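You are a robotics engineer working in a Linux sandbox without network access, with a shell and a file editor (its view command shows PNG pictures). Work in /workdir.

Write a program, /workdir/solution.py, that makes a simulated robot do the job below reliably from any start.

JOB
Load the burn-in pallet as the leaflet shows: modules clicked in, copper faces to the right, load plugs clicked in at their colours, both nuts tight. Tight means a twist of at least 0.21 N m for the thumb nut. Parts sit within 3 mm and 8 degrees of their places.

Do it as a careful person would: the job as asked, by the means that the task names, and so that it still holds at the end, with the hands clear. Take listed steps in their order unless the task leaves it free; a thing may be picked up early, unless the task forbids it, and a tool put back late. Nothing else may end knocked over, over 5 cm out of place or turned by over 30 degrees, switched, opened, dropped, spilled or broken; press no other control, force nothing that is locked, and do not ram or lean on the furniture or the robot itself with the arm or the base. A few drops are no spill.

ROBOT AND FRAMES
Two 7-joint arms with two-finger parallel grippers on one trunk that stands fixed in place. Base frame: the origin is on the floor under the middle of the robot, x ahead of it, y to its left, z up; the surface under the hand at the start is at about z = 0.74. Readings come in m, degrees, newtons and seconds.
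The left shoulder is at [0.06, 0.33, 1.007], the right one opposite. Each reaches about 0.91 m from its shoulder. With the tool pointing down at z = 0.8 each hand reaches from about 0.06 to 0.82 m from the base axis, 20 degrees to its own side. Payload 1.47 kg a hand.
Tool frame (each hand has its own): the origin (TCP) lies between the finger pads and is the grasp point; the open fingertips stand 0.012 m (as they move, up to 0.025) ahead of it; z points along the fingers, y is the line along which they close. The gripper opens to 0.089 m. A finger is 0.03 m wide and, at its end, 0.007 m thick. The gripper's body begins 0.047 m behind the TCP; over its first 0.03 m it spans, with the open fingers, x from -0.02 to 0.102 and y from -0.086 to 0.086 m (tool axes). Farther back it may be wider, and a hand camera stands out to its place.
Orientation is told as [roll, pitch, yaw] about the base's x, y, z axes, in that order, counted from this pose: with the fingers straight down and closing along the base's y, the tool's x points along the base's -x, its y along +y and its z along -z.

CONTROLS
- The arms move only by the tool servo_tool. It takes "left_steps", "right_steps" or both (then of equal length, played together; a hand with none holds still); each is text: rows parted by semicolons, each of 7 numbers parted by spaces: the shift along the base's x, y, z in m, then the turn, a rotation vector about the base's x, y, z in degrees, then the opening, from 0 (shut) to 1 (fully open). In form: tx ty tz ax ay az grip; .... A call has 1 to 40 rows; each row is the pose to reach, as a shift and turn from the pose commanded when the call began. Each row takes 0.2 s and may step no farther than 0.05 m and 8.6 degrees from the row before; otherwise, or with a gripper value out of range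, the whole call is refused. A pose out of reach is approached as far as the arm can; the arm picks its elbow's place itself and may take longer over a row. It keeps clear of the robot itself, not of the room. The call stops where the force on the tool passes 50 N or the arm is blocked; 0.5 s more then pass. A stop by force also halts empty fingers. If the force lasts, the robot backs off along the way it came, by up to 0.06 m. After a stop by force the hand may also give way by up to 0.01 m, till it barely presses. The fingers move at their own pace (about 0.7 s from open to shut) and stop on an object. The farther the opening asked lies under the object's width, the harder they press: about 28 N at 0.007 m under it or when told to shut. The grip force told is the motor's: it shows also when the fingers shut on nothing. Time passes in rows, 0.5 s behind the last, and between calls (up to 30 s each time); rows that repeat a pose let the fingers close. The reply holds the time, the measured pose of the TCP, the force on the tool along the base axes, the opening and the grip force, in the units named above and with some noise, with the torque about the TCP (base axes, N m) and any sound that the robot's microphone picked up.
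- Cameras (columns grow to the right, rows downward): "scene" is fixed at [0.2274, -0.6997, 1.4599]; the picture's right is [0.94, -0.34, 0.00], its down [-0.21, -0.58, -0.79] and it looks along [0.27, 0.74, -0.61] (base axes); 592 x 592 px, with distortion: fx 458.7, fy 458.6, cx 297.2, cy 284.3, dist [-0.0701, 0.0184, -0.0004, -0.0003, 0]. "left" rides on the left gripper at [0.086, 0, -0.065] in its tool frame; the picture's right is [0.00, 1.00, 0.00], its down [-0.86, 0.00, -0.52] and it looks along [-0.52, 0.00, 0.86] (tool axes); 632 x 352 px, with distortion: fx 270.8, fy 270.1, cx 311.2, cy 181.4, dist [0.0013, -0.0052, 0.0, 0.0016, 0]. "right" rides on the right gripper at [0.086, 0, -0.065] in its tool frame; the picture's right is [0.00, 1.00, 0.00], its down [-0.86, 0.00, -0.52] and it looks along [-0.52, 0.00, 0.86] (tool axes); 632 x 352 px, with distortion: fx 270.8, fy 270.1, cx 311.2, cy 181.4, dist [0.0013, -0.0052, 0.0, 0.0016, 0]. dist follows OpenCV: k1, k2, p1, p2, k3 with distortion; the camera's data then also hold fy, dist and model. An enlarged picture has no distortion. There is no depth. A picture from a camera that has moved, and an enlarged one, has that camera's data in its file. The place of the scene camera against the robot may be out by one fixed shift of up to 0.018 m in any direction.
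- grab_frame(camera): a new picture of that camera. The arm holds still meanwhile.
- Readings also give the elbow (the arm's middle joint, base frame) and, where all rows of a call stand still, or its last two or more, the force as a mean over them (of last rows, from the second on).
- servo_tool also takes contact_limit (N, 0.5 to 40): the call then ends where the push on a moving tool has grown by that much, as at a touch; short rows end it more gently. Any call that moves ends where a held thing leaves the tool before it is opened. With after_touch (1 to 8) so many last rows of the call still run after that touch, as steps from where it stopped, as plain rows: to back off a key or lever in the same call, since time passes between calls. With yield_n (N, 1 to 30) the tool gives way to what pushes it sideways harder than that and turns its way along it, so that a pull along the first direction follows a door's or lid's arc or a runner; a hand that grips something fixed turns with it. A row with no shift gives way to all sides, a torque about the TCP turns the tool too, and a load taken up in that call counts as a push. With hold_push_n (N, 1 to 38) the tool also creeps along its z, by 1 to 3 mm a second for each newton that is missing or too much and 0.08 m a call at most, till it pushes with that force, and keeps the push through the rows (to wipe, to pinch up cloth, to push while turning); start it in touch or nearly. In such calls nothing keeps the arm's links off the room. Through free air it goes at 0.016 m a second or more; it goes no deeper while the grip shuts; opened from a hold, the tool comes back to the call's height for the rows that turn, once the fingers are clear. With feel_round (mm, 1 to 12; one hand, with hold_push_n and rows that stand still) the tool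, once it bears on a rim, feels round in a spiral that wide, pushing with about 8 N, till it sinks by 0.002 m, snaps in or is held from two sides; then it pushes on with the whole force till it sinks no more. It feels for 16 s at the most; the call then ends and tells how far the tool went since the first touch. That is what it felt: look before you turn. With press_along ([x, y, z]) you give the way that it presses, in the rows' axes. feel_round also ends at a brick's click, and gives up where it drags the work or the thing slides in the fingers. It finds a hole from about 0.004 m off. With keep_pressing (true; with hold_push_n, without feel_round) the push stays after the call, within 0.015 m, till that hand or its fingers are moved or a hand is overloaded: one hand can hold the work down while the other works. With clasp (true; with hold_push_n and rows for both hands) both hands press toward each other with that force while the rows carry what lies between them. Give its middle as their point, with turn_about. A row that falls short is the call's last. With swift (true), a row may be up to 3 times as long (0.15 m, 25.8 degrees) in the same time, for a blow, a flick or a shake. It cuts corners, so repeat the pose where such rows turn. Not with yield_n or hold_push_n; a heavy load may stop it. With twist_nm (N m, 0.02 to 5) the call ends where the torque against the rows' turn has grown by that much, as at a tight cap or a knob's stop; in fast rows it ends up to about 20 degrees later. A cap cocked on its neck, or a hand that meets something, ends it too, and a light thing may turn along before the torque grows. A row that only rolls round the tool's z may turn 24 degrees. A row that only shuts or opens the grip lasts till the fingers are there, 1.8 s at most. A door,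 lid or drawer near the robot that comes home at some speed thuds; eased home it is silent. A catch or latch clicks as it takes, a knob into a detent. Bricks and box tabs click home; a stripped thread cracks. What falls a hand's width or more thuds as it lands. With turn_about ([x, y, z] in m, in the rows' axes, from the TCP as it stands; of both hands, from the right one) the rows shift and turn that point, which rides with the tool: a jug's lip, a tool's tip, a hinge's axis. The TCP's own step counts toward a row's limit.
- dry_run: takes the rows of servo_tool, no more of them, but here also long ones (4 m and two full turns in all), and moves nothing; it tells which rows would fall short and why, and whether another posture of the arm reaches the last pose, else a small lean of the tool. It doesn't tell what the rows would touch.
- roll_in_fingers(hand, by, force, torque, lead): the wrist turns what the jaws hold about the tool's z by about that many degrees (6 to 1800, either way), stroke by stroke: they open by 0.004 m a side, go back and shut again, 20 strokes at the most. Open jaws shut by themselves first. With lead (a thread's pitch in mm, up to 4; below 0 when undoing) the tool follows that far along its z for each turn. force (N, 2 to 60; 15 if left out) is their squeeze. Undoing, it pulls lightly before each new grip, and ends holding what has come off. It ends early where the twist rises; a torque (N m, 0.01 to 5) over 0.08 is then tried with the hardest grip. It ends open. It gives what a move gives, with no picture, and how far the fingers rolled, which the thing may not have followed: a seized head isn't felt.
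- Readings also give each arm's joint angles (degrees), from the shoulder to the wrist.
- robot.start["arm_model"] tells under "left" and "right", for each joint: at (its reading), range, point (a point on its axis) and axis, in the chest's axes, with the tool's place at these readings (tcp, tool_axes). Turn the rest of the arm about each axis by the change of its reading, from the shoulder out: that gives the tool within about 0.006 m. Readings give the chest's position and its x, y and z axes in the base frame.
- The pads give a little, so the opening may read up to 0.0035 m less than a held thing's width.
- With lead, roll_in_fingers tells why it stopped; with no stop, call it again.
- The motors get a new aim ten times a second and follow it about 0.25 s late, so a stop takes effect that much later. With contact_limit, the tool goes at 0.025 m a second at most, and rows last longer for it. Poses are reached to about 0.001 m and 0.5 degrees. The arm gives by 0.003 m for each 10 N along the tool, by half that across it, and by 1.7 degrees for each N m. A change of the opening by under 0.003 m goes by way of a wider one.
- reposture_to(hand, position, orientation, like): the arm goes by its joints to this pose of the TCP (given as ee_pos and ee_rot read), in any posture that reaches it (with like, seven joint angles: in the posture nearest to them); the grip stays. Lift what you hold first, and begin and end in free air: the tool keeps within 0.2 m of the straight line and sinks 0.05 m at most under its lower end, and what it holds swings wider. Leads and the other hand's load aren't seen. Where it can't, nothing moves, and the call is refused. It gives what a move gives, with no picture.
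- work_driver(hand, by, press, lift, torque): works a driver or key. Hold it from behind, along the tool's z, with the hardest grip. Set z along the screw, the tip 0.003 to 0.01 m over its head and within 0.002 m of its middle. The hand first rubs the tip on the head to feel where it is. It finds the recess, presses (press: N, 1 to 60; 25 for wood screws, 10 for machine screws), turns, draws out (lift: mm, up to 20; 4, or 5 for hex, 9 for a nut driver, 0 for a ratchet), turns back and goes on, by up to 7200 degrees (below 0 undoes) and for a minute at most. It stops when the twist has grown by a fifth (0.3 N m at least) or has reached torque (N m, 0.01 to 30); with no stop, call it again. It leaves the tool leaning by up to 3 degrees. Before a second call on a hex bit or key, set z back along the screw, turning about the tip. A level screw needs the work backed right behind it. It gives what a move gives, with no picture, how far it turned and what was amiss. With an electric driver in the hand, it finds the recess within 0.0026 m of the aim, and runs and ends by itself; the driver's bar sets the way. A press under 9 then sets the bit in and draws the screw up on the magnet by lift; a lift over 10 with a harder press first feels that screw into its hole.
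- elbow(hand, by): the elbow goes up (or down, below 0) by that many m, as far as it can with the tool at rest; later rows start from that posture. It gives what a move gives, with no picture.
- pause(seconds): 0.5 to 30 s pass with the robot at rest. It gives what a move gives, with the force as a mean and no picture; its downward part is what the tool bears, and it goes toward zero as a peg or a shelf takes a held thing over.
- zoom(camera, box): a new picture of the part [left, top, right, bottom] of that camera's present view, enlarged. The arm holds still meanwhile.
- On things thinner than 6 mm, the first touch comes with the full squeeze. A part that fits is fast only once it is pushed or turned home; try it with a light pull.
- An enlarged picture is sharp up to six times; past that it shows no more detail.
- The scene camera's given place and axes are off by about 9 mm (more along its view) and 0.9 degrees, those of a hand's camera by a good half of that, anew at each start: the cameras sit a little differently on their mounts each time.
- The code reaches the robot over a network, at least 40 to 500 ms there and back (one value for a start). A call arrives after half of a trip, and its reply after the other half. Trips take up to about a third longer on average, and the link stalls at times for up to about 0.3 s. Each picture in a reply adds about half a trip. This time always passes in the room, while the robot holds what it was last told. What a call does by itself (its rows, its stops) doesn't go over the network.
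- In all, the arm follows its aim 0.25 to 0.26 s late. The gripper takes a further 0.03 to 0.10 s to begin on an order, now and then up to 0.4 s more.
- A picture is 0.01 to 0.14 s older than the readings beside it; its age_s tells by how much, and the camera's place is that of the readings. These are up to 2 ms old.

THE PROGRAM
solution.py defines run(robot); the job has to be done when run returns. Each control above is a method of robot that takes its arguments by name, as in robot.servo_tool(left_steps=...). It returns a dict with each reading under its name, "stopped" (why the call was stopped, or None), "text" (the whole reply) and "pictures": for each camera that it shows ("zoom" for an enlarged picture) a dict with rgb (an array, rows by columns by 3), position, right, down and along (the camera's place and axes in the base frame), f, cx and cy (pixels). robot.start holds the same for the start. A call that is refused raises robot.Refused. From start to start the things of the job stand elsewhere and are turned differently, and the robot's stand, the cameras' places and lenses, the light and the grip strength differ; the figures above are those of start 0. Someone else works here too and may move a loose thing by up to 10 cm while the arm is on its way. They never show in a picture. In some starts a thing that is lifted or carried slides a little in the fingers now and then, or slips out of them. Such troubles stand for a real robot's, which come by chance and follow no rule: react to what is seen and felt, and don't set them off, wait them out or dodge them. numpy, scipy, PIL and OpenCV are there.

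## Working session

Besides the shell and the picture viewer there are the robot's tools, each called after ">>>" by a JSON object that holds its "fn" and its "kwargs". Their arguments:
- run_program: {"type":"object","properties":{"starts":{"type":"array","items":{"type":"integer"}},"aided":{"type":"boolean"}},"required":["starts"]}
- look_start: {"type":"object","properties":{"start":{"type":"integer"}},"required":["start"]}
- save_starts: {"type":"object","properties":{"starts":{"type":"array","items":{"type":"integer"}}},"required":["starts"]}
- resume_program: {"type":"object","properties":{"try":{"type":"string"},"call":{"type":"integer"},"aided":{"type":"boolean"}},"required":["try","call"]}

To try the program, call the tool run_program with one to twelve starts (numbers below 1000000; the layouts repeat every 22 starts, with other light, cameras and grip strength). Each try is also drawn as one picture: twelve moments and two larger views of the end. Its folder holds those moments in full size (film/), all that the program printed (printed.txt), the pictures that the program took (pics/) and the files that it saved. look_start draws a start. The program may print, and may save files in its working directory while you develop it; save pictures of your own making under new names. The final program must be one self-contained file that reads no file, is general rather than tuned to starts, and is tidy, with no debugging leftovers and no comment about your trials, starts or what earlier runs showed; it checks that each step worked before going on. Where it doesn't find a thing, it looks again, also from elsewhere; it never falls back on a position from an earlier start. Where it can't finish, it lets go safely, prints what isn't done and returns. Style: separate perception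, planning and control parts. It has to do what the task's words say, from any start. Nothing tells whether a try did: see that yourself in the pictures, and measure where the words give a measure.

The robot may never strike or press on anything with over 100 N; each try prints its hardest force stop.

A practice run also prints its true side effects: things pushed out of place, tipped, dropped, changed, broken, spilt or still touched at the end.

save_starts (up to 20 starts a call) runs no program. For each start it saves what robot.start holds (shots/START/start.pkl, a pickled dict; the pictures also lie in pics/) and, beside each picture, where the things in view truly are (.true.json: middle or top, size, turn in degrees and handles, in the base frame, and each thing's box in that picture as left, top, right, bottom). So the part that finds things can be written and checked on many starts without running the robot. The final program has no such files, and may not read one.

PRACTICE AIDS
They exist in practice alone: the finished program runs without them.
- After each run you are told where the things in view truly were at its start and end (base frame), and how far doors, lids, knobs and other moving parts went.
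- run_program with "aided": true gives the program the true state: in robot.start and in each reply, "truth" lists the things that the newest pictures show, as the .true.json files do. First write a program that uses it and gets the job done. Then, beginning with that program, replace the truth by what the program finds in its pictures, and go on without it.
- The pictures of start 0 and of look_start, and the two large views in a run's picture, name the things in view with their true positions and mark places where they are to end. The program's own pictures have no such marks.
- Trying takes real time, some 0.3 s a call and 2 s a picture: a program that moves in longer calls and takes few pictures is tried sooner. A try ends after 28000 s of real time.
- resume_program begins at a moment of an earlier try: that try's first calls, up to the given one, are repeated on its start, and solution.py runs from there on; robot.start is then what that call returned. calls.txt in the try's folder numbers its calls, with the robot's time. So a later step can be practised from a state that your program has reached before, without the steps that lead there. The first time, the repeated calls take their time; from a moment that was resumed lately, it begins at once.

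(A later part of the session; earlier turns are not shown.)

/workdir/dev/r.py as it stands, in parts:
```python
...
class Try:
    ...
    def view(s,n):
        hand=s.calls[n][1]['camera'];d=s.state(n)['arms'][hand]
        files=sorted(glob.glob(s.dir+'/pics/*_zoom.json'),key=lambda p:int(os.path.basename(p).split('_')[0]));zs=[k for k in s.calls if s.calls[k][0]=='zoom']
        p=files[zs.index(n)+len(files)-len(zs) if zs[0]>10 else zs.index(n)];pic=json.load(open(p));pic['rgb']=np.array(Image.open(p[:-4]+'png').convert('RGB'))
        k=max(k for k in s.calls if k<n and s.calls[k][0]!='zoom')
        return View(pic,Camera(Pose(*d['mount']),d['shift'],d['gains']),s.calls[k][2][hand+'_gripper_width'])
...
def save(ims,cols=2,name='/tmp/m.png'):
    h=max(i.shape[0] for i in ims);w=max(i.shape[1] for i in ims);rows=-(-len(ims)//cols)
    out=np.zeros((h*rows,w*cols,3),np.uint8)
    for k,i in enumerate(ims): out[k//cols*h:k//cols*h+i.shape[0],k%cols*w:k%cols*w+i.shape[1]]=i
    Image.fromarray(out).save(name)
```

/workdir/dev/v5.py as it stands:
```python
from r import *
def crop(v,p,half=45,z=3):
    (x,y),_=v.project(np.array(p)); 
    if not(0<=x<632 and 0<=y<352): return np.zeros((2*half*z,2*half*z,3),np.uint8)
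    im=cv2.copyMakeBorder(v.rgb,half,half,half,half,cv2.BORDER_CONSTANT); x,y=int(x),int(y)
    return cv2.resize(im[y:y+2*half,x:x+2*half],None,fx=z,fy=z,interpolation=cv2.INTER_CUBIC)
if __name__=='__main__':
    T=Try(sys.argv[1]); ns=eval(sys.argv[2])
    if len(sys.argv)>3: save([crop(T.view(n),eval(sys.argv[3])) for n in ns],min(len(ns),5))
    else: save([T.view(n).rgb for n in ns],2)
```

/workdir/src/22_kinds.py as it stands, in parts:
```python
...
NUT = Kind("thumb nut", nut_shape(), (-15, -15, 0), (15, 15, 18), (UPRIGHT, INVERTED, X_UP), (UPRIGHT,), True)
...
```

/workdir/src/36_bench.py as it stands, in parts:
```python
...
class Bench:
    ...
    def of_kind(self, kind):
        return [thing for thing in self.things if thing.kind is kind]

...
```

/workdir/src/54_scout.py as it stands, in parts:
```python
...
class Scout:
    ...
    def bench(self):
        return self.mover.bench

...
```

```bash
cd /workdir; cat src/56_handler.py src/58_job.py; cat dev/harness.py
```

```text
# =============================================================================
# Control: handling a part
# =============================================================================

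AS_PLANNED = 0.004
SEATED, NEARLY_SEATED = 0.002, 0.012
TIGHTENING_TORQUE, PROOF_TORQUE = 0.3, 0.28


class Handler:
    """Picks parts up, and puts them into their seats or down on the bench."""

    def __init__(self, mover, scout):
        self.mover, self.scout = mover, scout

    @property
    def bench(self):
        return self.mover.bench

    @property
    def arm(self):
        return self.mover.arm

    def run(self, thing, carry, x):
        """Do one carry, toward the seat at x. A reach that fails is noted, so that the next plan tries another."""
        try:
            pick = self.take_hold(thing, carry)
            if pick:
                self.deliver(thing, pick, carry, x)
        except Mishap:
            self.bench.failed_reaches.append((carry.place if self.mover.load else carry.pick).tool)
            raise

    def deliver(self, thing, pick, carry, x):
        if carry.use == "slide":
            self.slide(carry)
        elif thing.kind is NUT and self.bench.is_in_seat(thing) and self.is_fast():
            self.let_go(pick, self.bench.pallet)
        else:
            self.mover.rise(0.02)
            if carry.use == "fit":
                self.fit(carry.place, x)
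            else:
                self.set_down(carry.place)

    def lose(self, thing, what):
        """Give up on where a thing is: it has to be found anew."""
        self.bench.forget(thing)
        raise Mishap(what, thing.middle)

    def take_hold(self, thing, carry):
        """Shut the fingers on a part; returns the stop, or None if the part lies too far from where it was planned for."""
        mover, before = self.mover, thing.pose
        if thing.kind is BAR:
            self.scout.sight(thing, self.scout.look_round(thing.middle, 2))
        arm = mover.use(carry.hand)
        arm.opening = carry.pick.opening
        mover.hover(carry.pick.moved(thing.pose * before.inverse()).gate, 0.0)
        self.scout.sight(thing, [arm.look()])
        if farthest_move(thing.kind, before, thing.pose) > AS_PLANNED:
            return None
        pick = carry.pick.moved(thing.pose * before.inverse())
        if not mover.reach_in(pick):
            mover.withdraw(pick)
            self.lose(thing, f"the hand met something on its way to the {thing}")
        arm.set_fingers(0.0)
        view = arm.look()
        if abs(arm.width - carry.width) > 0.003:
            mover.withdraw(pick)
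            self.lose(thing, f"the fingers missed the {thing}")
        held = squared_by_pads(carry.grasp.inverse(), view.tool.inverse() * pick.part)
        thing.holder, mover.load = None, Load(thing, arm.width, held, learn_looks(thing.kind, held, view))
        return pick

    def look_at_load(self):
        """Take a picture, and note how the load has slid in the fingers; returns the picture."""
        load, view = self.mover.load, self.arm.look()
        load.held = pose_in_fingers(load.looks, load.held, view)
        self.mover.check_load()
        return view

    def line_up(self, stop, x=None):
        """Hover over a stop, on the bench or in the seat at x; returns it as load and pallet now are."""
        mover, load, pallet = self.mover, self.mover.load, self.bench.pallet
        kind = load.thing.kind
        height = HOVER if x is None else (FITTINGS[kind].entry + 10) * MM
        for _ in range(5):
            before = pallet.pose
            mover.hover(stop.tool, height)
            view = self.look_at_load()
            if x is not None and not self.bench.follow_pallet([view]):
                self.scout.find_pallet()
                mover.hover(stop.tool, height)
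            part = pallet.pose * before.inverse() * stop.part
            tool = part * load.held.inverse()
            if farthest_move(kind, stop.tool * load.held, part) < AS_PLANNED and tool.gap(stop.tool)[1] < 3:
                return Stop(part, tool, stop.opening, stop.way_out)
            planner = Planner(self.bench, load.thing)
            site = planner.site(part) if x is None else planner.seat(x)
            stop = site.stop_for(self.arm.hand, load.held.inverse(), load.width)
            if not stop:
                break
        raise Mishap(f"the {load.thing} cannot be put down as it is held", load.thing.middle)

    def let_go(self, stop, holder=None):
        thing = self.mover.load.thing
        thing.pose, thing.holder = stop.part, holder
        self.mover.withdraw(stop)

    def lower(self, tool, levels):
        """Lower the load over a tool pose through some levels, until it touches; returns how far above the pose it stops."""
        arm = self.arm
        start = arm.target.p[2] - tool.p[2]
        arm.creep([tool.raised(level) for level in (start, *(level for level in levels if level < start))])
        self.mover.check_load()
        return arm.pose.p[2] - tool.p[2]

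    def set_down(self, stop):
        thing, stop = self.mover.load.thing, self.line_up(stop)
        if self.lower(stop.tool, FINE * np.arange(3, -10, -1)) > NEARLY_SEATED:
            self.mover.rise(HOVER)
            raise Mishap(f"the {thing} met something on its way down", stop.part.p)
        self.let_go(stop)

    def slide(self, carry):
        arm, thing = self.arm, self.mover.load.thing
        start, shift = arm.target, carry.place.part.p - carry.pick.part.p
        arm.creep([start.raised(0.001), start.raised(0.001).shifted(shift), start.shifted(shift)], force=8.0)
        self.let_go(replace(carry.place, part=thing.pose.shifted((arm.target.p - start.p) * (1, 1, 0))))

    def fit(self, stop, x):
        """Put the load into the seat at x, and see that it is there."""
        thing = self.mover.load.thing
        fitting = FITTINGS[thing.kind]
        for _ in range(3):
            stop = self.line_up(stop, x)
            left = self.insert(stop.tool, fitting)
            if left < min(NEARLY_SEATED, fitting.entry * MM / 2):
                break
            self.mover.rise(fitting.entry * MM)
        else:
            raise Mishap(f"the {thing} does not go in", thing.middle)
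        if fitting.clicks:
            self.arm.bear_down()
        is_home = self.screw_on() if fitting.thread else left < SEATED
        self.let_go(replace(stop, part=stop.part.raised(-fitting.thread * MM)), self.bench.pallet)
        if not (is_home and (fitting.clicks or self.scout.sees(thing))):
            self.lose(thing, f"the {thing} is not in its seat")

    def insert(self, tool, fitting):
        """Lower the load into its seat, feeling for the way in where it bears on a rim.

        Returns how far it stays above the seat: nothing once it has clicked, and all the way if it should have.
        """
        arm, clicks, entry = self.arm, self.arm.clicks, fitting.entry * MM
        steps = FINE * np.arange(3, -5, -1)
        levels = [*(level for level in entry + steps[:6] if level > steps[0]), *steps]
        left = self.lower(tool, levels)
        for _ in range(3):
            if arm.clicks > clicks or left < SEATED:
                break
            arm.feel_round(fitting.push)
            self.mover.check_load()
            before, left = left, arm.pose.p[2] - tool.p[2]
            if arm.clicks <= clicks and left > SEATED:
                left = self.lower(arm.target.raised(-left), levels)
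            if left > before - 0.001:
                break
        if not fitting.clicks:
            return left
        if arm.clicks <= clicks and left < SEATED:
            arm.push(fitting.push)
        return 0.0 if arm.clicks > clicks else entry

    def is_fast(self):
        """Try the load with a light pull."""
        start = self.arm.target
        held_back = not self.arm.creep([start.raised(0.001 * k) for k in range(1, 7)], force=2.5)
        self.arm.creep([start])
        return held_back

    def run_down(self, degrees):
        """Turn the nut between the fingers by so much at most; returns how far until it got tight, or None."""
        turned = 0.0
        while degrees - turned > 30:
            rolled, tight = self.arm.roll(min(degrees - turned, 1800), TIGHTENING_TORQUE)
            turned += max(rolled, 90)
            if tight:
                return turned
        return None

    def screw_on(self):
        """Screw the load down its stud; True if it got tight there. A nut that binds on the way is taken off again."""
        thread, nut = 360 * FITTINGS[NUT].thread / THREAD_PITCH, self.mover.load.thing
        turned = self.run_down(thread + 720)
        if turned and turned < thread / 2:
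            self.arm.roll(-turned - 540, 2 * TIGHTENING_TORQUE)
            self.arm.set_fingers(0.0)
            if not self.is_fast():
                self.mover.rise(HOVER)
                raise Mishap(f"the {nut} binds on its thread", nut.middle)
            return False
        return turned is not None

    def prove_tight(self):
        """Turn the nut between the fingers until it stands the proof torque; True if it does."""
        return self.arm.twist(PROOF_TORQUE) or (self.run_down(1440) is not None and self.arm.twist(PROOF_TORQUE))

    def push_home(self, fitting):
        """Push the part between the fingers down; True if it clicks."""
        arm, clicks = self.arm, self.arm.clicks
        arm.set_fingers(0.0)
        arm.push(fitting.push)
        arm.bear_down()
        return arm.clicks > clicks

    def secure(self, thing):
        """Take hold of a seated part again, and turn it tight or push it home; True if that worked."""
        carry, pallet = Planner(self.bench, thing).revisit(), self.bench.pallet
        if not carry:
            return False
        before, arm = pallet.pose, self.mover.use(carry.hand)
        arm.opening = carry.pick.opening
        self.mover.hover(carry.pick.tool)
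        if not self.bench.follow_pallet([arm.look()]):
            self.scout.find_pallet()
            return False
        stop = carry.pick.moved(pallet.pose * before.inverse())
        done = self.mover.reach_in(stop) and (self.prove_tight() if thing.kind is NUT else self.push_home(FITTINGS[thing.kind]))
        self.mover.withdraw(stop)
        self.bench.failed_reaches += [stop.tool] * (not done)
        return done

    def free_hand(self):
        """Put whatever is held down, on the bare bench if it can be, and forget it; returns where it was left."""
        mover, load = self.mover, self.mover.load
        if not load:
            return []
        for _ in range(3):
            stop = mover.load and Planner(self.bench, load.thing).set_down(self.arm.hand, load.held.inverse(), load.width)
            if stop:
                try:
                    self.set_down(stop)
                except Mishap:
                    self.bench.failed_reaches.append(stop.tool)
        if mover.load:
            self.arm.creep([self.arm.target.raised(self.bench.floor - self.arm.target.p[2])])
            self.let_go(Stop(self.arm.pose * load.held, self.arm.pose, load.width + 0.01, HOVER * Z_AXIS))
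        self.bench.forget(load.thing)
        return [load.thing.middle]
# =============================================================================
# Control: the job
# =============================================================================

SPARE_ATTEMPTS = 20


class Job:
    """The steps of the leaflet, in their order."""

    def __init__(self, robot):
        self.mover = Mover(robot)
        self.scout = Scout(self.mover)
        self.handler = Handler(self.mover, self.scout)
        self.doubts, self.tight = [], []

    @property
    def bench(self):
        return self.mover.bench

    @property
    def missing_clicks(self):
        """How many seated parts have been heard to come out of their catch again."""
        return len(self.bench.seated(MODULE, PLUG)) - sum(arm.clicks for arm in self.mover.arms.values())

    def do(self):
        for arm in self.mover.arms.values():
            arm.jump(PARKED[arm.hand])
        self.scout.survey()
        for kind in PARTS:
            self.load_all(kind)
            if kind is MODULE:
                self.click_in(MODULE)
        for nut in self.bench.seated(NUT):
            self.tight += [nut] * any(self.attempt(NUT, self.handler.secure, nut) for _ in range(4))
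        self.click_in(PLUG)

    def attempt(self, kind, action, *arguments):
        """Do something with a kind of part, after clearing up any mishap before it; None if there is a new one."""
        try:
            self.doubts += self.handler.free_hand()
            while self.doubts:
                point = self.doubts[-1]
                self.doubts = [other for other in self.doubts if np.linalg.norm((other - point)[:2]) > LOOK_REACH / 3]
                self.scout.refresh(point, kind)
            return action(*arguments)
        except Mishap as mishap:
            print(f"Trouble: {mishap}.")
            self.doubts.append(mishap.where)
            return None

    def load_all(self, kind):
        for _ in range(2 * PARTS[kind] + SPARE_ATTEMPTS):
            if self.attempt(kind, self.advance, kind):
                return
        raise Stuck(f"a {kind.name} cannot be brought to its seat")

    def advance(self, kind):
        """Bring a part into the next seat, or nearer to it; True once all the seats are filled."""
        if not self.bench.empty_seats(kind):
            return True
        x, colour = next_seat(self.bench, kind)
        things = self.bench.loose(kind, colour)
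        if not things:
            self.scout.find(kind, colour)
            return False
        plan = plan_next(self.bench, things, x)
        if not plan:
            self.handler.lose(things[0], f"the {things[0]} cannot be reached")
        self.handler.run(*plan, x)
        return False

    def click_in(self, kind):
        """Push the seated parts of a kind home once more, as long as a click is missing."""
        for thing in 2 * self.bench.seated(kind)[::-1]:
            if self.missing_clicks > 0:
                self.attempt(kind, self.handler.secure, thing)

    def not_done(self):
        if not self.bench:
            return ["everything"]
        left = [f"{len(self.bench.empty_seats(kind))} x {kind.name}" for kind in PARTS if self.bench.empty_seats(kind)]
        return left + ["clicking a part in"] * (self.missing_clicks > 0) + ["tightening the nuts"] * (len(self.tight) < PARTS[NUT])

    def finish(self):
        self.handler.free_hand()
        self.mover.park()


def run(robot):
    job = Job(robot)
    for stage in (job.do, job.finish):
        try:
            stage()
        except Exception as trouble:
            print(f"Stopped: {trouble}.")
    print(f"Not done: {', '.join(job.not_done())}." if job.not_done() else "The pallet is loaded.")


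# ---- development harness (not part of the final program) ----
import os as _os, pickle as _pickle, time as _time, traceback as _tb, functools as _ft
np.set_printoptions(precision=1, suppress=True, linewidth=220)
_KINDS = {k.name: k for k in (PALLET, RACK, *PARTS)}


def _f(v):
    if isinstance(v, Pose): return 'P(%s y%.1f t%.1f)' % (' '.join('%.1f' % x for x in v.p * 1e3), split_rotation(v.R)[1] if v.R[2, 2] < 0 else v.yaw, min(tilt_of(v.R), 180 - tilt_of(v.R)))
    if isinstance(v, Thing): return '%s@%s' % (v, _f(v.pose))
    if isinstance(v, Stop): return 'Stop(%s o%.0f%s)' % (_f(v.tool), v.opening * 1e3, ' out %s' % (v.way_out * 1e3) if v.way_out[:2].any() else '')
    if isinstance(v, Carry): return 'Carry(%s %s w%.0f c%.1f %s %s)' % (v.use, v.hand, v.width * 1e3, v.cost, _f(v.pick), _f(v.place))
    if isinstance(v, Kind): return v.name
    if isinstance(v, (float, np.floating)): return '%.3f' % v
    if isinstance(v, np.ndarray): return str(v * 1e3) if v.size < 5 else 'arr'
    if isinstance(v, (list, tuple)): return '[%s]' % ' '.join(map(_f, v)) if len(v) < 4 else '[%d]' % len(v)
    if isinstance(v, (str, int, bool, np.bool_, np.integer)) or v is None: return str(v)
    return '.'


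def _d(a, b, about=np.zeros(3)):
    return 'd%s r%s' % ((b(about) - a(about)) * 1e3, rotation_vector(b.R @ a.R.T))


class _Spy:
    def __init__(s, robot):
        s.r, s.start, s.Refused, s.n, s.t = robot, robot.start, robot.Refused, 0, 0
        s.f, s.rec, s.truth, s.job, s.t0 = open('log.txt', 'w'), open('replies.pkl', 'wb'), [], None, _time.time()

    torque = False
    def log(s, *a): print(*a, file=s.f, flush=True)

    def __getattr__(s, name):
        def call(**kw):
            s.n += 1
            try: r = getattr(s.r, name)(**kw)
            except s.Refused as e:
                s.log('  #%d %s REFUSED %s' % (s.n, name, e)); raise
            _pickle.dump((s.n, name, kw, {k: v for k, v in r.items() if k not in ('pictures', 'arm_model')}), s.rec); s.rec.flush()
            if r.get('truth'): s.truth = r['truth']
            h = kw.get('hand') or kw.get('camera') or ('left' if 'left_steps' in kw else 'right')
            if name == 'zoom': s.log('  #%d zoom %s' % (s.n, h[0]), r.get('heard') or ''); return r
            s.t = r['time_s']
            if s.torque: s.log('  = torque', r[h + '_ft_torque'], r['stopped'])
            rows = kw.get(h + '_steps', '').count(';') + 1
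            opts = ' '.join('%s=%s' % (k[:7], v) for k, v in kw.items() if k in ('contact_limit', 'hold_push_n', 'feel_round', 'by', 'twist_nm'))
            more = [l[:150] for l in r['text'].split('\n') if not l.startswith(('left_', 'right_', 'chest', 'time_s', 'left joints', 'right joints', 'stops so far', 'truth'))]
            more = [l.replace('the force on the tool changed by as much as was asked; the commanded pose now lies on the row\'s line, as far along as the tool got', 'TOUCH')[:130] for l in more]
            s.log('  #%d %.0fs %s %s n%d %s' % (s.n, s.t, name[:5], h[0], rows, opts), np.array(r[h + '_ee_pos']) * 1e3, r[h + '_ee_rot'], 'F', np.array(r.get(h + '_mean force') or r[h + '_force']), 'w%.1f' % (r[h + '_gripper_width'] * 1e3), 'q', np.int32(r[h + '_joint angles']) if name[:5] == 'repos' or rows > 12 else '', more or '')
            return r
        return call


def _state(job):
    B, m = job.bench, job.mover
    return dict(floor=B.floor, sockets=B.sockets, surface=np.packbits(B.surface), leaflets=np.uint8(B.leaflets * 500), clutter=np.uint8(B.clutter * 500 + .5),
                things=[(x.kind.name, x.pose.p, x.pose.R, x.colour, x.holder and x.holder.kind.name) for x in B.things], active=m.arm and m.arm.hand,
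                arms={h: dict(mount=(a.camera.mount.p, a.camera.mount.R), shift=a.camera.shift, gains=a.camera.gains, aim=(a.aim.p, a.aim.R), doubt=a.doubt, clicks=a.clicks, opening=a.opening, offsets=a.offsets) for h, a in m.arms.items()})


def _restore(job, D):
    th, m = D['things'], job.mover
    B = m.bench = Bench(Pose(*th[0][1:3]), D['sockets']); B.floor = D['floor']
    B.surface = np.unpackbits(D['surface'])[:B.surface.size].reshape(B.surface.shape) > 0
    B.leaflets, B.clutter = np.float32(D['leaflets']) / 500, np.float32(D['clutter']) / 500
    things = [Thing(_KINDS[name], Pose(p, R), c) for name, p, R, c, h in th[1:]]
    B.things += things
    for t, e in zip(things, th[1:]): t.holder = B.of_kind(_KINDS[e[4]])[0] if e[4] else None
    for h, a in m.arms.items():
        d = D['arms'][h]; a.camera.mount, a.camera.shift, a.camera.gains = Pose(*d['mount']), d['shift'], d['gains']
        a.aim, a.doubt, a.opening, a.offsets = Pose(*d['aim']), d['doubt'], d['opening'], d['offsets']; a.clicks = d.get('clicks', 0)
    m.arm = D['active'] and m.arms[D['active']]


def _trace(spy, owner, name, after=None):
    fn = owner[name] if isinstance(owner, dict) else getattr(owner, name)

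    @_ft.wraps(fn)
    def traced(*a, **kw):
        t0, args = _time.process_time(), a if isinstance(owner, dict) else a[1:]
        text = ' '.join(_f(v) for v in args)
        if after is None: spy.log('>', name, text)
        try: r = fn(*a, **kw)
        except (Mishap, Stuck) as e:
            if not hasattr(e, 'told'): e.told = 1; spy.log('!! MISHAP', e, _f(getattr(e, 'where', None)))
            raise
        if after: 
            more = after(r, *a)
            if more is not None: spy.log('  =', name, more, 'cpu%.1f' % (_time.process_time() - t0))
        return r
    owner.__setitem__(name, traced) if isinstance(owner, dict) else setattr(owner, name, traced)


def _odd_setup(job, kind, spy):
    """Practice: sets a part down gently in an unusual pose and forgets it."""
    B = job.bench; rng = DEV.setdefault('rng', np.random.default_rng(int(B.pallet.pose.p[0] * 1e7)))
    things = B.loose(kind, next_seat(B, kind)[1])
    tag = (kind.name, len(B.empty_seats(kind)))
    if not things or kind is BAR or DEV.get('tag') == tag: return
    DEV['tag'] = tag
    if rng.random() * 100 > DEV['odd']: return
    thing = things[rng.integers(len(things))]; planner = Planner(B, thing); start = planner.start(); relief = B.relief(0.0, without=[thing])
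    for _ in range(60):
        on_edge = rng.random() < 0.6
        rest = kind.rests[rng.integers(len(kind.rests))]
        if on_edge:
            k = rng.integers(2); local = rng.uniform(-1, 1, 3) * (170, 85, 0); local[k] = np.sign(local[k]) * ((170, 85)[k] + rng.uniform(2, 7))
            x, y, _ = B.pallet.pose(local * MM)
        else: x, y = rng.uniform(.3, .65), rng.uniform(-.35, .45)
        pose = kind.resting(rest, x, y, B.floor + 0.014 * on_edge, rng.uniform(0, 360))
        if FINE_CHART.lookup(relief, pose(part_points(kind))).max() > (0.0145 if on_edge else 0) or x < .27: continue
        carry = plan_carry(start, planner.site(pose))
        if carry:
            spy.log('== ODD', _f(thing), 'edge' * on_edge, _f(pose), 'up', pose.R[2])
            job.handler.run(thing, carry, None)
            job.handler.lose(thing, 'practice pose')


_real_run = run


def run(robot):
    spy, G = _Spy(robot), globals()
    spy.n = DEV.get('call', 0) if robot.start['time_s'] > 0 else 0

    def truth_of(kind, pose):
        near = [(np.linalg.norm((pose(kind.middle) - t['centre'])[:2]), i) for i, t in enumerate(spy.truth) if kind.name in t['name']]
        if not near or min(near)[0] > .12: return ''
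        t = spy.truth[min(near)[1]]
        return 'truth-est %s yaw %s tilt %s' % ((t['centre'] - pose(kind.middle)) * 1e3, t.get('yaw'), t.get('tilt'))
    for owner, names in ((Handler, ('run', 'fit', 'set_down', 'slide', 'screw_on', 'secure')), (Scout, ('survey', 'refresh', 'find', 'find_pallet', 'look_round')), (Mover, ('park',))):
        for name in names: _trace(spy, owner, name)
    _trace(spy, Handler, 'free_hand', lambda r, *a: _f(r) if r else None)
    for name in ('is_fast', 'run_down', 'prove_tight', 'push_home'): _trace(spy, Handler, name, lambda r, *a: str(r))
    _trace(spy, Bench, 'hunt', lambda r, B, kind, colour, views, point, reach: '%s %s at %s reach %.2f views %d -> %.2f %s %s' % (colour, kind.name, _f(point), reach, len(views), r[0], _f(r[1]), r[1] and truth_of(kind, r[1].pose)))
    _trace(spy, Bench, 'take_in', lambda r, B, t, v: '%s seated %s' % (_f(t), t.holder is not None))
    def slid(r, looks, held, view): return 'n %d %s' % (len(looks.edges), 'same' if r is held else 'SLID ' + _d(view.tool * held, view.tool * r))
    _trace(spy, G, 'pose_in_fingers', slid)
    _trace(spy, G, 'calibrate', lambda r, g, c, o: '%s mount %s' % (_f(r), _d(Pose(), c[0].camera.mount)))
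    _trace(spy, G, 'plan_next', lambda r, *a: _f(a[2]))
    def load_spy(r, h):
        L = h.mover.load
        return '%s %s' % (L.thing, truth_of(L.thing.kind, r.tool * L.held))
    _trace(spy, Handler, 'look_at_load', load_spy)
    _trace(spy, G, 'squared_by_pads', lambda r, planned, actual: 'actual %s kept %s' % (_d(planned, actual), _d(planned, r)))
    _trace(spy, Handler, 'insert', lambda r, h, tool, f: '%s off %s clicks %d' % (_f(r), (h.bench.pallet.pose.R.T @ (h.arm.pose.p - tool.p)) * 1e3, h.arm.clicks))
    add = Bench.add
    def add_spy(B, found, views, caution):
        found = list(found); add(B, found, views, caution)
        if found: spy.log('  = add: lacking', [(k.name, len(B.lacking(k))) for k in (RACK, *PARTS) if B.lacking(k)], ' '.join('%s:%.2f%s' % (t.kind.name[-4:], m, '*' * (t in B.things)) for m, t in sorted(found, key=lambda e: -e[0]) if m > .3))
    Bench.add = add_spy
    last = {}
    settle, follow = G['refit'], Bench.follow_pallet
    def settle_spy(*a, **kw):
        last['fit'] = settle(*a, **kw); last['from'] = a[1]; return last['fit']
    G['refit'] = settle_spy
    told = lambda r, B, t, v, *a: '%s %s views %d match %.2f %s %s' % (t, r, len(v), last['fit'][1], _d(last['from'], last['fit'][0], t.kind.middle), truth_of(t.kind, last['fit'][0]))
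    _trace(spy, Bench, 'confirm', told); _trace(spy, Bench, 'shows', told)
    def follow_spy(B, views):
        before = B.pallet.pose; r = follow(B, views); c = B.covers(B.pallet)
        spy.log('  = follow_pallet', r, _d(before, B.pallet.pose), 'sup %.2f n %d' % (edge_support(PALLET.shape, B.pallet.pose, views, c), sum(s.count for s in scan_edges(PALLET.shape, B.pallet.pose, views, MM, c))))
        return r
    Bench.follow_pallet = follow_spy
    advance, do = Job.advance, Job.do
    def advance_spy(job, kind):
        spy.log('== ADVANCE', kind.name, 'call', spy.n, 't %.0f real %.0f cpu %.0f' % (spy.t, _time.time() - spy.t0, _time.process_time()))
        _pickle.dump(_state(job), open('state_%d.pkl' % spy.n, 'wb'))
        DEV['count'] = DEV.get('count', 0) + 1
        if kind.name == DEV.get('until') or DEV['count'] > DEV.get('most', 999) or spy.t > DEV.get('cap', 2600): raise Stuck('dev stop')
        if DEV.get('odd') and job.bench.empty_seats(kind): _odd_setup(job, kind, spy)
        return advance(job, kind)
    Job.advance = advance_spy
    if robot.start['time_s'] > 0:
        Scout.survey = lambda self: None
        def do_resumed(job):
            _restore(job, _pickle.load(open('/workdir/runs/%s/state_%d.pkl' % (DEV['try'], DEV['call']), 'rb')))
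            replies = open('/workdir/runs/%s/replies.pkl' % DEV['try'], 'rb')
            while True:
                n, name, kw, r = _pickle.load(replies)
                if name != 'zoom':
                    for a in job.mover.arms.values(): a.reply = r
                if n >= DEV['call']: break
            jump, Arm.jump = Arm.jump, lambda *a: setattr(Arm, 'jump', jump) if a[0].hand == 'right' else None
            do(job)
        Job.do = do_resumed
        if 'left_ee_pos' not in robot.start: spy.start = dict(robot.start, **{h + k: v for h in SHOULDER for k, v in (('_ee_pos', [0, 0, 0]), ('_ee_rot', [0, 0, 0]))})
    def loud(name):
        fn = getattr(Job, name)
        def stage(job):
            spy.job = job
            try: return fn(job)
            except (Stuck, Mishap): raise
            except Exception:
                spy.log(_tb.format_exc()); print('CRASH', _tb.format_exc()[-600:]); raise
        setattr(Job, name, stage)
    loud('do'); loud('finish')
    proof = Handler.prove_tight
    def proof_spy(h):
        spy.torque = True
        if DEV.get('unscrew') and len(spy.job.tight) == 0 and not DEV.get('did'):
            DEV['did'] = 1; a = h.arm; spy.log('== BREAKAWAY before proof'); a.set_fingers(0.0)
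            for k in range(10): a._servo([a.aim.turned(turn(Z_AXIS, 0.25 if k < 6 else 3))] * 2)
            a.aim = a.reading; spy.log('== TIGHTEN')
            for k in range(24): a._servo([a.aim.turned(turn(Z_AXIS, -1.0 if a._read('ft_torque')[2] < .3 else -.15))] * 2)
            a.aim = a.reading
        r = proof(h); spy.torque = False
        return r
    Handler.prove_tight = proof_spy
    try: _real_run(spy)
    except Exception:
        spy.log(_tb.format_exc()); print('CRASH', _tb.format_exc()[-600:])
    import resource; spy.log('== MEM', resource.getrusage(resource.RUSAGE_SELF).ru_maxrss // 1024)
    spy.log('== END t %.0f real %.0f cpu %.0f' % (spy.t, _time.time() - spy.t0, _time.process_time()))
```

```bash
cd /workdir; grep -n -E "ODD|hunt|take_in|MISHAP" runs/021_start2/log.txt | tail -50 | cut -c1-200; cd dev; python3 v5.py 021_start2 "[426,428,430,432,434,436]"
```

```text
1296:  = hunt  thumb nut at [ 450.  -450.   739.8] reach 0.10 views 3 -> 0.00 None None cpu0.7
1297:  = hunt  thumb nut at [ 450.  -250.   739.8] reach 0.10 views 4 -> 0.41 thumb nut@P(514.9 -160.9 768.8 y87.9 t85.7)  cpu6.2
1298:  = hunt  thumb nut at [450.  -50.  739.8] reach 0.10 views 4 -> 0.42 thumb nut@P(549.3 -30.3 809.1 y92.3 t79.0)  cpu11.3
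1299:  = hunt  thumb nut at [450.  150.  739.8] reach 0.10 views 4 -> 0.67 thumb nut@P(553.0 169.0 760.4 y-66.3 t57.1)  cpu10.8
1300:  = hunt  thumb nut at [450.  350.  739.8] reach 0.10 views 4 -> 0.00 None None cpu1.1
1301:  = hunt  thumb nut at [450.  550.  739.8] reach 0.10 views 3 -> 0.42 thumb nut@P(392.2 601.0 758.3 y104.7 t69.7)  cpu5.5
1302:  = hunt  thumb nut at [ 650.  -650.   739.8] reach 0.10 views 2 -> 0.68 thumb nut@P(717.5 -668.0 754.8 y4.7 t90.0)  cpu5.5
1303:  = hunt  thumb nut at [ 650.  -450.   739.8] reach 0.10 views 3 -> 0.51 thumb nut@P(672.8 -374.7 771.3 y-33.8 t51.4)  cpu6.1
1304:  = hunt  thumb nut at [ 650.  -250.   739.8] reach 0.10 views 4 -> 0.39 thumb nut@P(685.6 -251.6 770.2 y-69.6 t62.5)  cpu12.7
1305:  = hunt  thumb nut at [650.  -50.  739.8] reach 0.10 views 4 -> 0.55 thumb nut@P(648.7 26.3 810.9 y-85.9 t88.0)  cpu10.3
1306:  = hunt  thumb nut at [650.  150.  739.8] reach 0.10 views 4 -> 0.68 thumb nut@P(552.4 167.7 762.0 y161.0 t49.0)  cpu10.1
1307:  = hunt  thumb nut at [650.  350.  739.8] reach 0.10 views 4 -> 0.00 None None cpu1.3
1308:  = hunt  thumb nut at [650.  550.  739.8] reach 0.10 views 4 -> 0.69 thumb nut@P(594.5 599.9 763.2 y-18.5 t68.2)  cpu8.3
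1309:  = hunt  thumb nut at [ 850.  -450.   739.8] reach 0.10 views 2 -> 0.00 None None cpu0.6
1310:  = hunt  thumb nut at [ 850.  -250.   739.8] reach 0.10 views 2 -> 0.78 thumb nut@P(818.6 -173.5 771.3 y132.8 t77.3)  cpu4.7
1311:  = hunt  thumb nut at [850.  350.  739.8] reach 0.10 views 2 -> 0.24 thumb nut@P(936.7 239.7 779.4 y-67.8 t57.9)  cpu4.8
1312:  = hunt  thumb nut at [850.  550.  739.8] reach 0.10 views 2 -> 0.00 None None cpu0.6
1320:  = hunt  thumb nut at [ 523.7 -655.1  754.8] reach 0.04 views 5 -> 0.56 thumb nut@P(506.0 -661.4 753.1 y170.2 t87.0)  cpu8.0
1328:  = hunt  thumb nut at [ 809.8 -173.6  769.3] reach 0.04 views 5 -> 0.53 thumb nut@P(823.4 -126.4 774.2 y-102.7 t75.5)  cpu10.6
1339:  = hunt  thumb nut at [594.4 591.6 759.9] reach 0.04 views 5 -> 0.23 thumb nut@P(596.4 578.0 759.7 y-169.4 t83.1)  cpu11.3
1350:  = hunt  thumb nut at [ 202.5 -309.   758.2] reach 0.04 views 5 -> 0.33 thumb nut@P(204.1 -363.5 771.0 y101.8 t64.0)  cpu12.2
1362:  = hunt  thumb nut at [586.3  60.7 739.8] reach 0.17 views 3 -> 0.61 thumb nut@P(576.8 88.5 813.0 y10.9 t87.9)  cpu8.0
1373:  = hunt  thumb nut at [577.1  79.5 813.4] reach 0.04 views 5 -> 0.54 thumb nut@P(576.0 41.9 816.6 y2.1 t88.4)  cpu12.0
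1388:  = hunt  thumb nut at [ 587.1 -109.3  739.8] reach 0.17 views 3 -> 0.64 thumb nut@P(577.1 29.3 821.8 y-62.8 t74.0)  cpu8.4
1396:  = hunt  thumb nut at [578.1  20.7 819.3] reach 0.04 views 5 -> 0.49 thumb nut@P(572.7 29.0 812.2 y-88.8 t87.9)  cpu11.6
1408:  = hunt  thumb nut at [ 150.  -716.   739.8] reach 0.17 views 3 -> 0.42 thumb nut@P(181.0 -714.0 754.8 y-178.3 t90.0)  cpu6.4
1421:  = hunt  thumb nut at [ 150.  -514.   739.8] reach 0.17 views 3 -> 0.48 thumb nut@P(114.5 -483.9 747.6 y6.4 t78.8)  cpu6.8
1430:  = hunt  thumb nut at [ 114.4 -475.1  749.3] reach 0.04 views 5 -> 0.43 thumb nut@P(152.2 -484.1 748.5 y-20.1 t78.7)  cpu9.7
1446:  = hunt  thumb nut at [150.  214.  739.8] reach 0.17 views 3 -> 0.36 thumb nut@P(184.1 68.0 759.0 y33.5 t79.6)  cpu6.5
1459:  = hunt  thumb nut at [154.  392.  739.8] reach 0.17 views 3 -> 0.60 thumb nut@P(103.6 321.2 758.3 y172.1 t65.9)  cpu6.2
1468:  = hunt  thumb nut at [111.5 319.3 754.6] reach 0.04 views 5 -> 0.66 thumb nut@P(102.7 320.9 756.4 y127.5 t61.8)  cpu10.1
1469:  = take_in thumb nut@P(102.7 320.9 756.4 y127.5 t61.8) seated False cpu1.0
1484:  = hunt  thumb nut at [110.4 319.  752.2] reach 0.17 views 3 -> 0.67 thumb nut@P(103.4 339.1 757.4 y-134.0 t64.5)  cpu5.5
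1492:  = hunt  thumb nut at [111.3 341.1 753.5] reach 0.04 views 5 -> 0.66 thumb nut@P(102.6 339.1 755.4 y-134.6 t62.6)  cpu8.9
1493:  = take_in thumb nut@P(102.6 339.1 755.4 y-134.6 t62.6) seated False cpu1.2
1508:  = hunt  thumb nut at [110.4 341.  751.3] reach 0.17 views 3 -> 0.70 thumb nut@P(103.3 339.1 757.2 y9.4 t60.6)  cpu6.8
1517:  = hunt  thumb nut at [110.9 341.  752.8] reach 0.04 views 5 -> 0.67 thumb nut@P(102.7 339.2 755.6 y-170.5 t61.4)  cpu8.5
1518:  = take_in thumb nut@P(102.7 339.2 755.6 y-170.5 t61.4) seated False cpu1.1
1533:  = hunt  thumb nut at [110.3 341.1 751.3] reach 0.17 views 3 -> 0.63 thumb nut@P(102.7 339.2 755.5 y-160.7 t63.6)  cpu6.2
1541:  = hunt  thumb nut at [110.5 341.2 751.5] reach 0.04 views 5 -> 0.68 thumb nut@P(102.4 339.1 755.2 y-104.8 t61.5)  cpu8.4
1542:  = take_in thumb nut@P(102.4 339.1 755.2 y-104.8 t61.5) seated False cpu0.8
1557:  = hunt  thumb nut at [110.1 341.  750.9] reach 0.17 views 3 -> 0.60 thumb nut@P(104.5 338.9 759.7 y92.1 t63.3)  cpu4.5
1566:  = hunt  thumb nut at [112.3 340.7 755.7] reach 0.04 views 5 -> 0.65 thumb nut@P(102.5 339.1 755.6 y-41.2 t61.5)  cpu6.5
1567:  = take_in thumb nut@P(102.5 339.1 755.6 y-41.2 t61.5) seated False cpu0.6
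1582:  = hunt  thumb nut at [110.2 340.9 751.3] reach 0.17 views 3 -> 0.67 thumb nut@P(103.2 339.2 756.0 y-93.1 t62.9)  cpu4.4
1591:  = hunt  thumb nut at [111.  341.  751.9] reach 0.04 views 5 -> 0.69 thumb nut@P(102.9 339.2 755.8 y-17.5 t62.0)  cpu6.9
1592:  = take_in thumb nut@P(102.9 339.2 755.8 y-17.5 t62.0) seated False cpu0.7
1607:  = hunt  thumb nut at [110.7 341.  751.6] reach 0.17 views 3 -> 0.70 thumb nut@P(103.3 339.1 757.2 y41.4 t61.1)  cpu6.5
1616:  = hunt  thumb nut at [110.9 340.9 752.8] reach 0.04 views 5 -> 0.67 thumb nut@P(102.8 339.2 755.8 y-86.6 t62.5)  cpu8.7
1617:  = take_in thumb nut@P(102.8 339.2 755.8 y-86.6 t62.5) seated False cpu0.8
```

View /tmp/m.png

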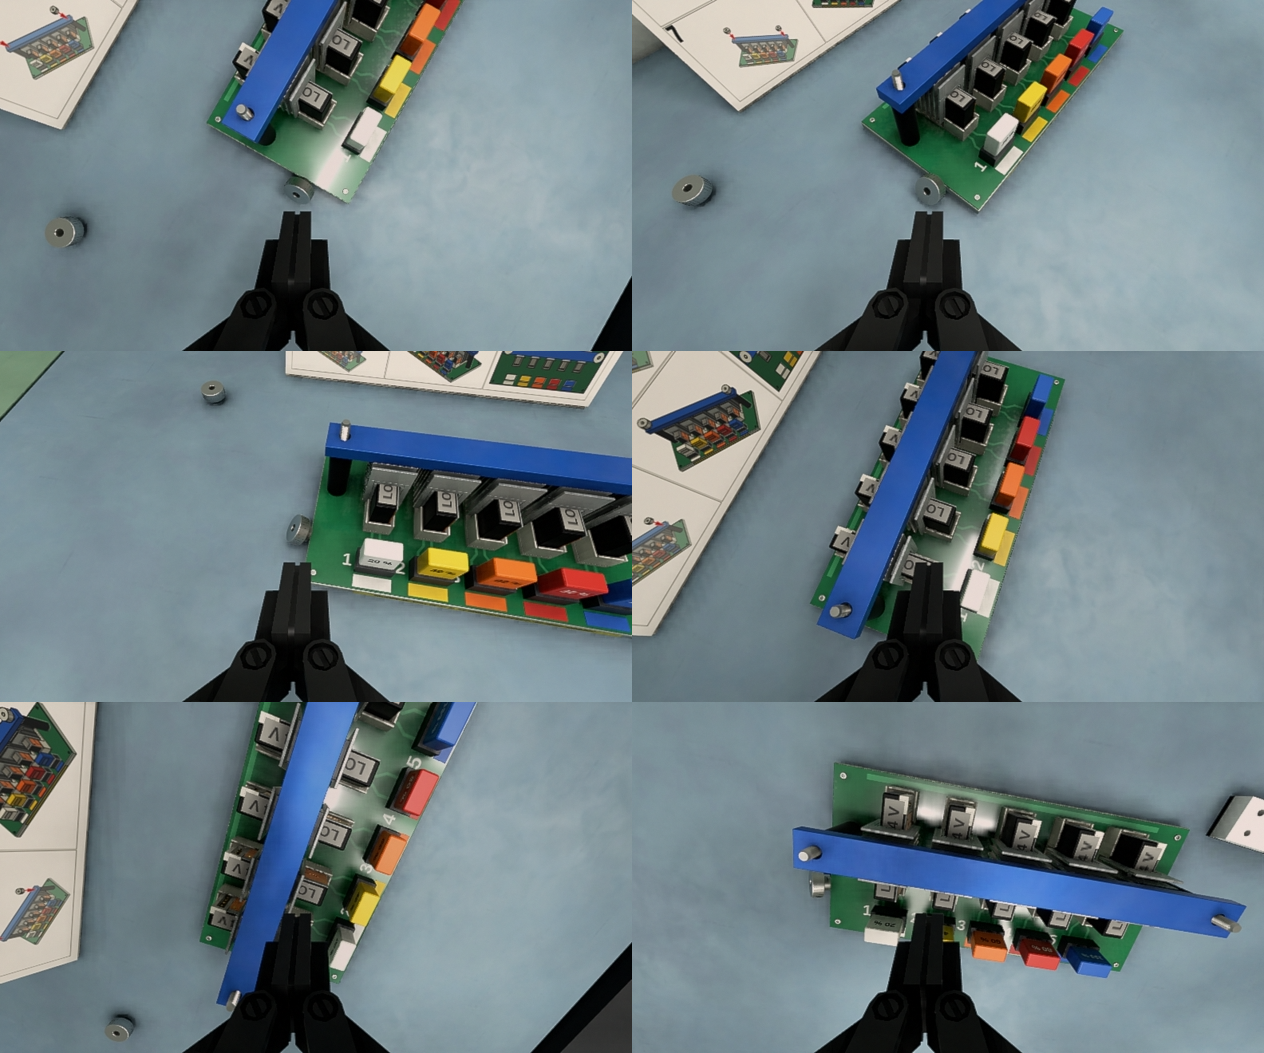

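```bash
cd /workdir; grep -n -E "ODD|hunt|take_in|MISHAP|zoom" runs/021_start2/log.txt | awk -F: '$1>1040 && $1<1240' | cut -c1-170 | head -70; echo; grep -n -E "ODD|hunt|take_in|MISHAP" runs/021_start3/log.txt | grep -n -i nut | head -12 | cut -c1-170
```

```text
1041:  #617 zoom r 
1043:  #619 zoom r 
1045:  #621 zoom r 
1047:  #623 zoom r 
1049:  #625 zoom r 
1051:  #627 zoom r 
1055:  = hunt  thumb nut at [ 250.  -250.   739.8] reach 0.10 views 3 -> 0.71 thumb nut@P(160.2 -243.4 765.5 y115.0 t45.5)  cpu5.7
1056:  = hunt  thumb nut at [250.  -50.  739.8] reach 0.10 views 3 -> 0.67 thumb nut@P(177.4 42.0 782.8 y-118.6 t45.6)  cpu4.8
1057:  = hunt  thumb nut at [250.  150.  739.8] reach 0.10 views 2 -> 0.64 thumb nut@P(167.2 246.7 772.3 y92.3 t45.5)  cpu3.2
1058:  = hunt  thumb nut at [250.  350.  739.8] reach 0.10 views 3 -> 0.65 thumb nut@P(166.9 323.2 772.0 y87.1 t45.5)  cpu4.5
1059:  = hunt  thumb nut at [250.  550.  739.8] reach 0.10 views 2 -> 0.36 thumb nut@P(257.0 601.1 758.7 y-71.6 t69.3)  cpu3.3
1060:  = hunt  thumb nut at [ 450.  -650.   739.8] reach 0.10 views 2 -> 0.84 thumb nut@P(533.1 -655.0 754.8 y-1.9 t90.0)  cpu3.8
1061:  = hunt  thumb nut at [ 450.  -450.   739.8] reach 0.10 views 3 -> 0.00 None None cpu1.0
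1062:  = hunt  thumb nut at [ 450.  -250.   739.8] reach 0.10 views 4 -> 0.58 thumb nut@P(524.3 -176.0 764.7 y-97.2 t78.5)  cpu6.9
1063:  = hunt  thumb nut at [450.  -50.  739.8] reach 0.10 views 4 -> 0.53 thumb nut@P(522.5 -35.9 794.0 y-22.9 t86.8)  cpu8.5
1064:  = hunt  thumb nut at [450.  150.  739.8] reach 0.10 views 4 -> 0.62 thumb nut@P(519.2 67.7 773.8 y2.2 t89.0)  cpu6.5
1065:  = hunt  thumb nut at [450.  350.  739.8] reach 0.10 views 4 -> 0.00 None None cpu1.1
1066:  = hunt  thumb nut at [450.  550.  739.8] reach 0.10 views 3 -> 0.28 thumb nut@P(353.1 600.8 758.9 y65.9 t69.8)  cpu3.9
1067:  = hunt  thumb nut at [ 650.  -650.   739.8] reach 0.10 views 2 -> 0.72 thumb nut@P(694.1 -671.0 749.1 y32.1 t79.0)  cpu3.9
1068:  = hunt  thumb nut at [ 650.  -450.   739.8] reach 0.10 views 3 -> 0.54 thumb nut@P(673.0 -374.3 771.0 y-20.9 t50.9)  cpu4.7
1069:  = hunt  thumb nut at [ 650.  -250.   739.8] reach 0.10 views 4 -> 0.41 thumb nut@P(685.2 -250.7 768.8 y-176.4 t60.3)  cpu6.7
1070:  = hunt  thumb nut at [650.  -50.  739.8] reach 0.10 views 4 -> 0.53 thumb nut@P(648.4 -70.9 824.2 y175.3 t77.0)  cpu8.5
1071:  = hunt  thumb nut at [650.  150.  739.8] reach 0.10 views 4 -> 0.72 thumb nut@P(552.2 168.6 763.4 y-75.5 t48.7)  cpu7.4
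1072:  = hunt  thumb nut at [650.  350.  739.8] reach 0.10 views 4 -> 0.00 None None cpu1.1
1073:  = hunt  thumb nut at [650.  550.  739.8] reach 0.10 views 4 -> 0.67 thumb nut@P(626.6 600.3 762.4 y129.3 t69.3)  cpu5.8
1074:  = hunt  thumb nut at [ 850.  -450.   739.8] reach 0.10 views 2 -> 0.00 None None cpu0.4
1075:  = hunt  thumb nut at [ 850.  -250.   739.8] reach 0.10 views 3 -> 0.79 thumb nut@P(824.2 -146.4 808.6 y12.7 t69.6)  cpu5.8
1076:  = hunt  thumb nut at [850.  350.  739.8] reach 0.10 views 2 -> 0.22 thumb nut@P(897.2 232.3 779.4 y-137.6 t58.6)  cpu3.7
1077:  = hunt  thumb nut at [850.  550.  739.8] reach 0.10 views 2 -> 0.00 None None cpu0.6
1080:  #629 zoom r 
1082:  #631 zoom r 
1084:  #633 zoom r 
1085:  = hunt  thumb nut at [ 524.1 -654.7  754.8] reach 0.04 views 5 -> 0.60 thumb nut@P(531.6 -664.3 754.8 y-9.4 t90.0)  cpu8.7
1086:  = take_in thumb nut@P(531.6 -664.3 754.8 y-9.4 t90.0) seated False cpu1.2
1092:  #635 zoom r 
1094:  #637 zoom r 
1096:  #639 zoom r 
1100:  = hunt  thumb nut at [ 522.7 -662.9  754.8] reach 0.17 views 3 -> 0.68 thumb nut@P(531.5 -663.2 756.6 y-3.2 t85.3)  cpu6.1
1103:  #641 zoom r 
1105:  #643 zoom r 
1107:  #645 zoom r 
1108:  = hunt  thumb nut at [ 522.6 -662.6  755.9] reach 0.04 views 5 -> 0.59 thumb nut@P(531.5 -662.9 754.8 y-2.5 t90.0)  cpu6.6
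1109:  = take_in thumb nut@P(531.5 -662.9 754.8 y-2.5 t90.0) seated False cpu1.0
1115:  #647 zoom r 
1117:  #649 zoom r 
1119:  #651 zoom r 
1123:  = hunt  thumb nut at [ 522.5 -662.5  754.8] reach 0.17 views 3 -> 0.56 thumb nut@P(505.6 -662.4 754.8 y-176.2 t90.0)  cpu6.7
1131:  #656 zoom r 
1133:  #658 zoom r 
1135:  #660 zoom r 
1136:  = hunt  thumb nut at [ 514.6 -661.8  754.8] reach 0.04 views 5 -> 0.61 thumb nut@P(532.0 -663.0 754.8 y-4.3 t90.0)  cpu9.9
1137:  = take_in thumb nut@P(532.0 -663.0 754.8 y-4.3 t90.0) seated False cpu1.2
1148:  #665 zoom r 
1150:  #667 zoom r 
1152:  #669 zoom r 
1156:  = hunt  thumb nut at [ 523.  -662.4  754.8] reach 0.17 views 3 -> 0.55 thumb nut@P(566.1 -669.8 754.8 y-175.8 t90.0)  cpu11.3
1159:  #671 zoom r 
1161:  #673 zoom r 
1163:  #675 zoom r 
1164:  = hunt  thumb nut at [ 575.1 -669.1  754.8] reach 0.04 views 5 -> 0.57 thumb nut@P(590.1 -677.7 754.8 y-0.1 t90.0)  cpu18.0
1171:  #679 zoom l 
1173:  #681 zoom l 
1175:  #683 zoom l 
1177:  #685 zoom l 
1179:  #687 zoom l 
1181:  #689 zoom l 
1186:  #693 zoom r 
1188:  #695 zoom r 
1190:  #697 zoom r 
1192:  #699 zoom r 

39:850:== ODD thumb nut@P(528.9 -276.7 739.7 y0.0 t0.0) edge P(514.4 34.0 768.7 y-26.1 t90.0) up [1. 0. 0.]
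40:883:  = hunt  thumb nut at [506.4  38.  768.7] reach 0.17 views 3 -> 0.65 thumb nut@P(586.4 11.1 812.8 y-169.5 t89.3)  cpu6.1
41:896:  = hunt  thumb nut at [586.2  20.1 812.9] reach 0.04 views 5 -> 0.46 thumb nut@P(584.0 70.8 821.6 y-117.8 t71.6)  cpu7.4
42:929:  = hunt  thumb nut at [ 250.  -250.   739.7] reach 0.10 views 3 -> 0.59 thumb nut@P(197.2 -292.2 765.0 y-127.0 t48.5)  cpu4.6
43:930:  = hunt  thumb nut at [250.  -50.  739.7] reach 0.10 views 3 -> 0.66 thumb nut@P(191.6 40.3 744.9 y20.0 t45.5)  cpu5.1
44:931:  = hunt  thumb nut at [250.  150.  739.7] reach 0.10 views 2 -> 0.64 thumb nut@P(158.3 175.0 762.3 y-1.2 t45.0)  cpu3.7
45:932:  = hunt  thumb nut at [250.  350.  739.7] reach 0.10 views 2 -> 0.65 thumb nut@P(194.0 317.9 762.0 y174.3 t48.3)  cpu4.2
46:933:  = hunt  thumb nut at [250.  550.  739.7] reach 0.10 views 2 -> 0.66 thumb nut@P(195.1 629.9 763.3 y-138.3 t48.1)  cpu3.5
47:934:  = hunt  thumb nut at [ 450.  -650.   739.7] reach 0.10 views 2 -> 0.81 thumb nut@P(545.5 -714.7 761.1 y140.4 t49.6)  cpu3.7
48:935:  = hunt  thumb nut at [ 450.  -450.   739.7] reach 0.10 views 3 -> 0.82 thumb nut@P(533.2 -502.1 754.7 y-0.8 t90.0)  cpu4.3
49:936:  = hunt  thumb nut at [ 450.  -250.   739.7] reach 0.10 views 4 -> 0.00 None None cpu3.4
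50:937:  = hunt  thumb nut at [450.  -50.  739.7] reach 0.10 views 4 -> 0.49 thumb nut@P(473.1 40.0 757.7 y-50.1 t0.0)  cpu26.5
```

```bash
cd /workdir/dev; python3 - <<'E'
from v5 import *
T=Try('021_start2'); U=Try('021_start3')
ims=[crop(T.view(n),(0.552,0.165,0.753),30,4) for n in (426,428,430,436)]
B=T.bench(426)
print([ (str(t),t.middle) for t in B.of_kind(NUT)])
p=B.of_kind(NUT)[0].middle
ims+=[crop(T.view(n),p,30,4) for n in (426,428,430,434)]
ims+=[crop(U.view(n),(0.49,0.04,0.753),60,2) for n in (513,515,517,522)]
save(ims,4)
E
```

```text
[('thumb nut', array([ 0.5008, -0.3584,  0.7488])), ('thumb nut', array([0.7398, 0.3148, 0.7488]))]
```

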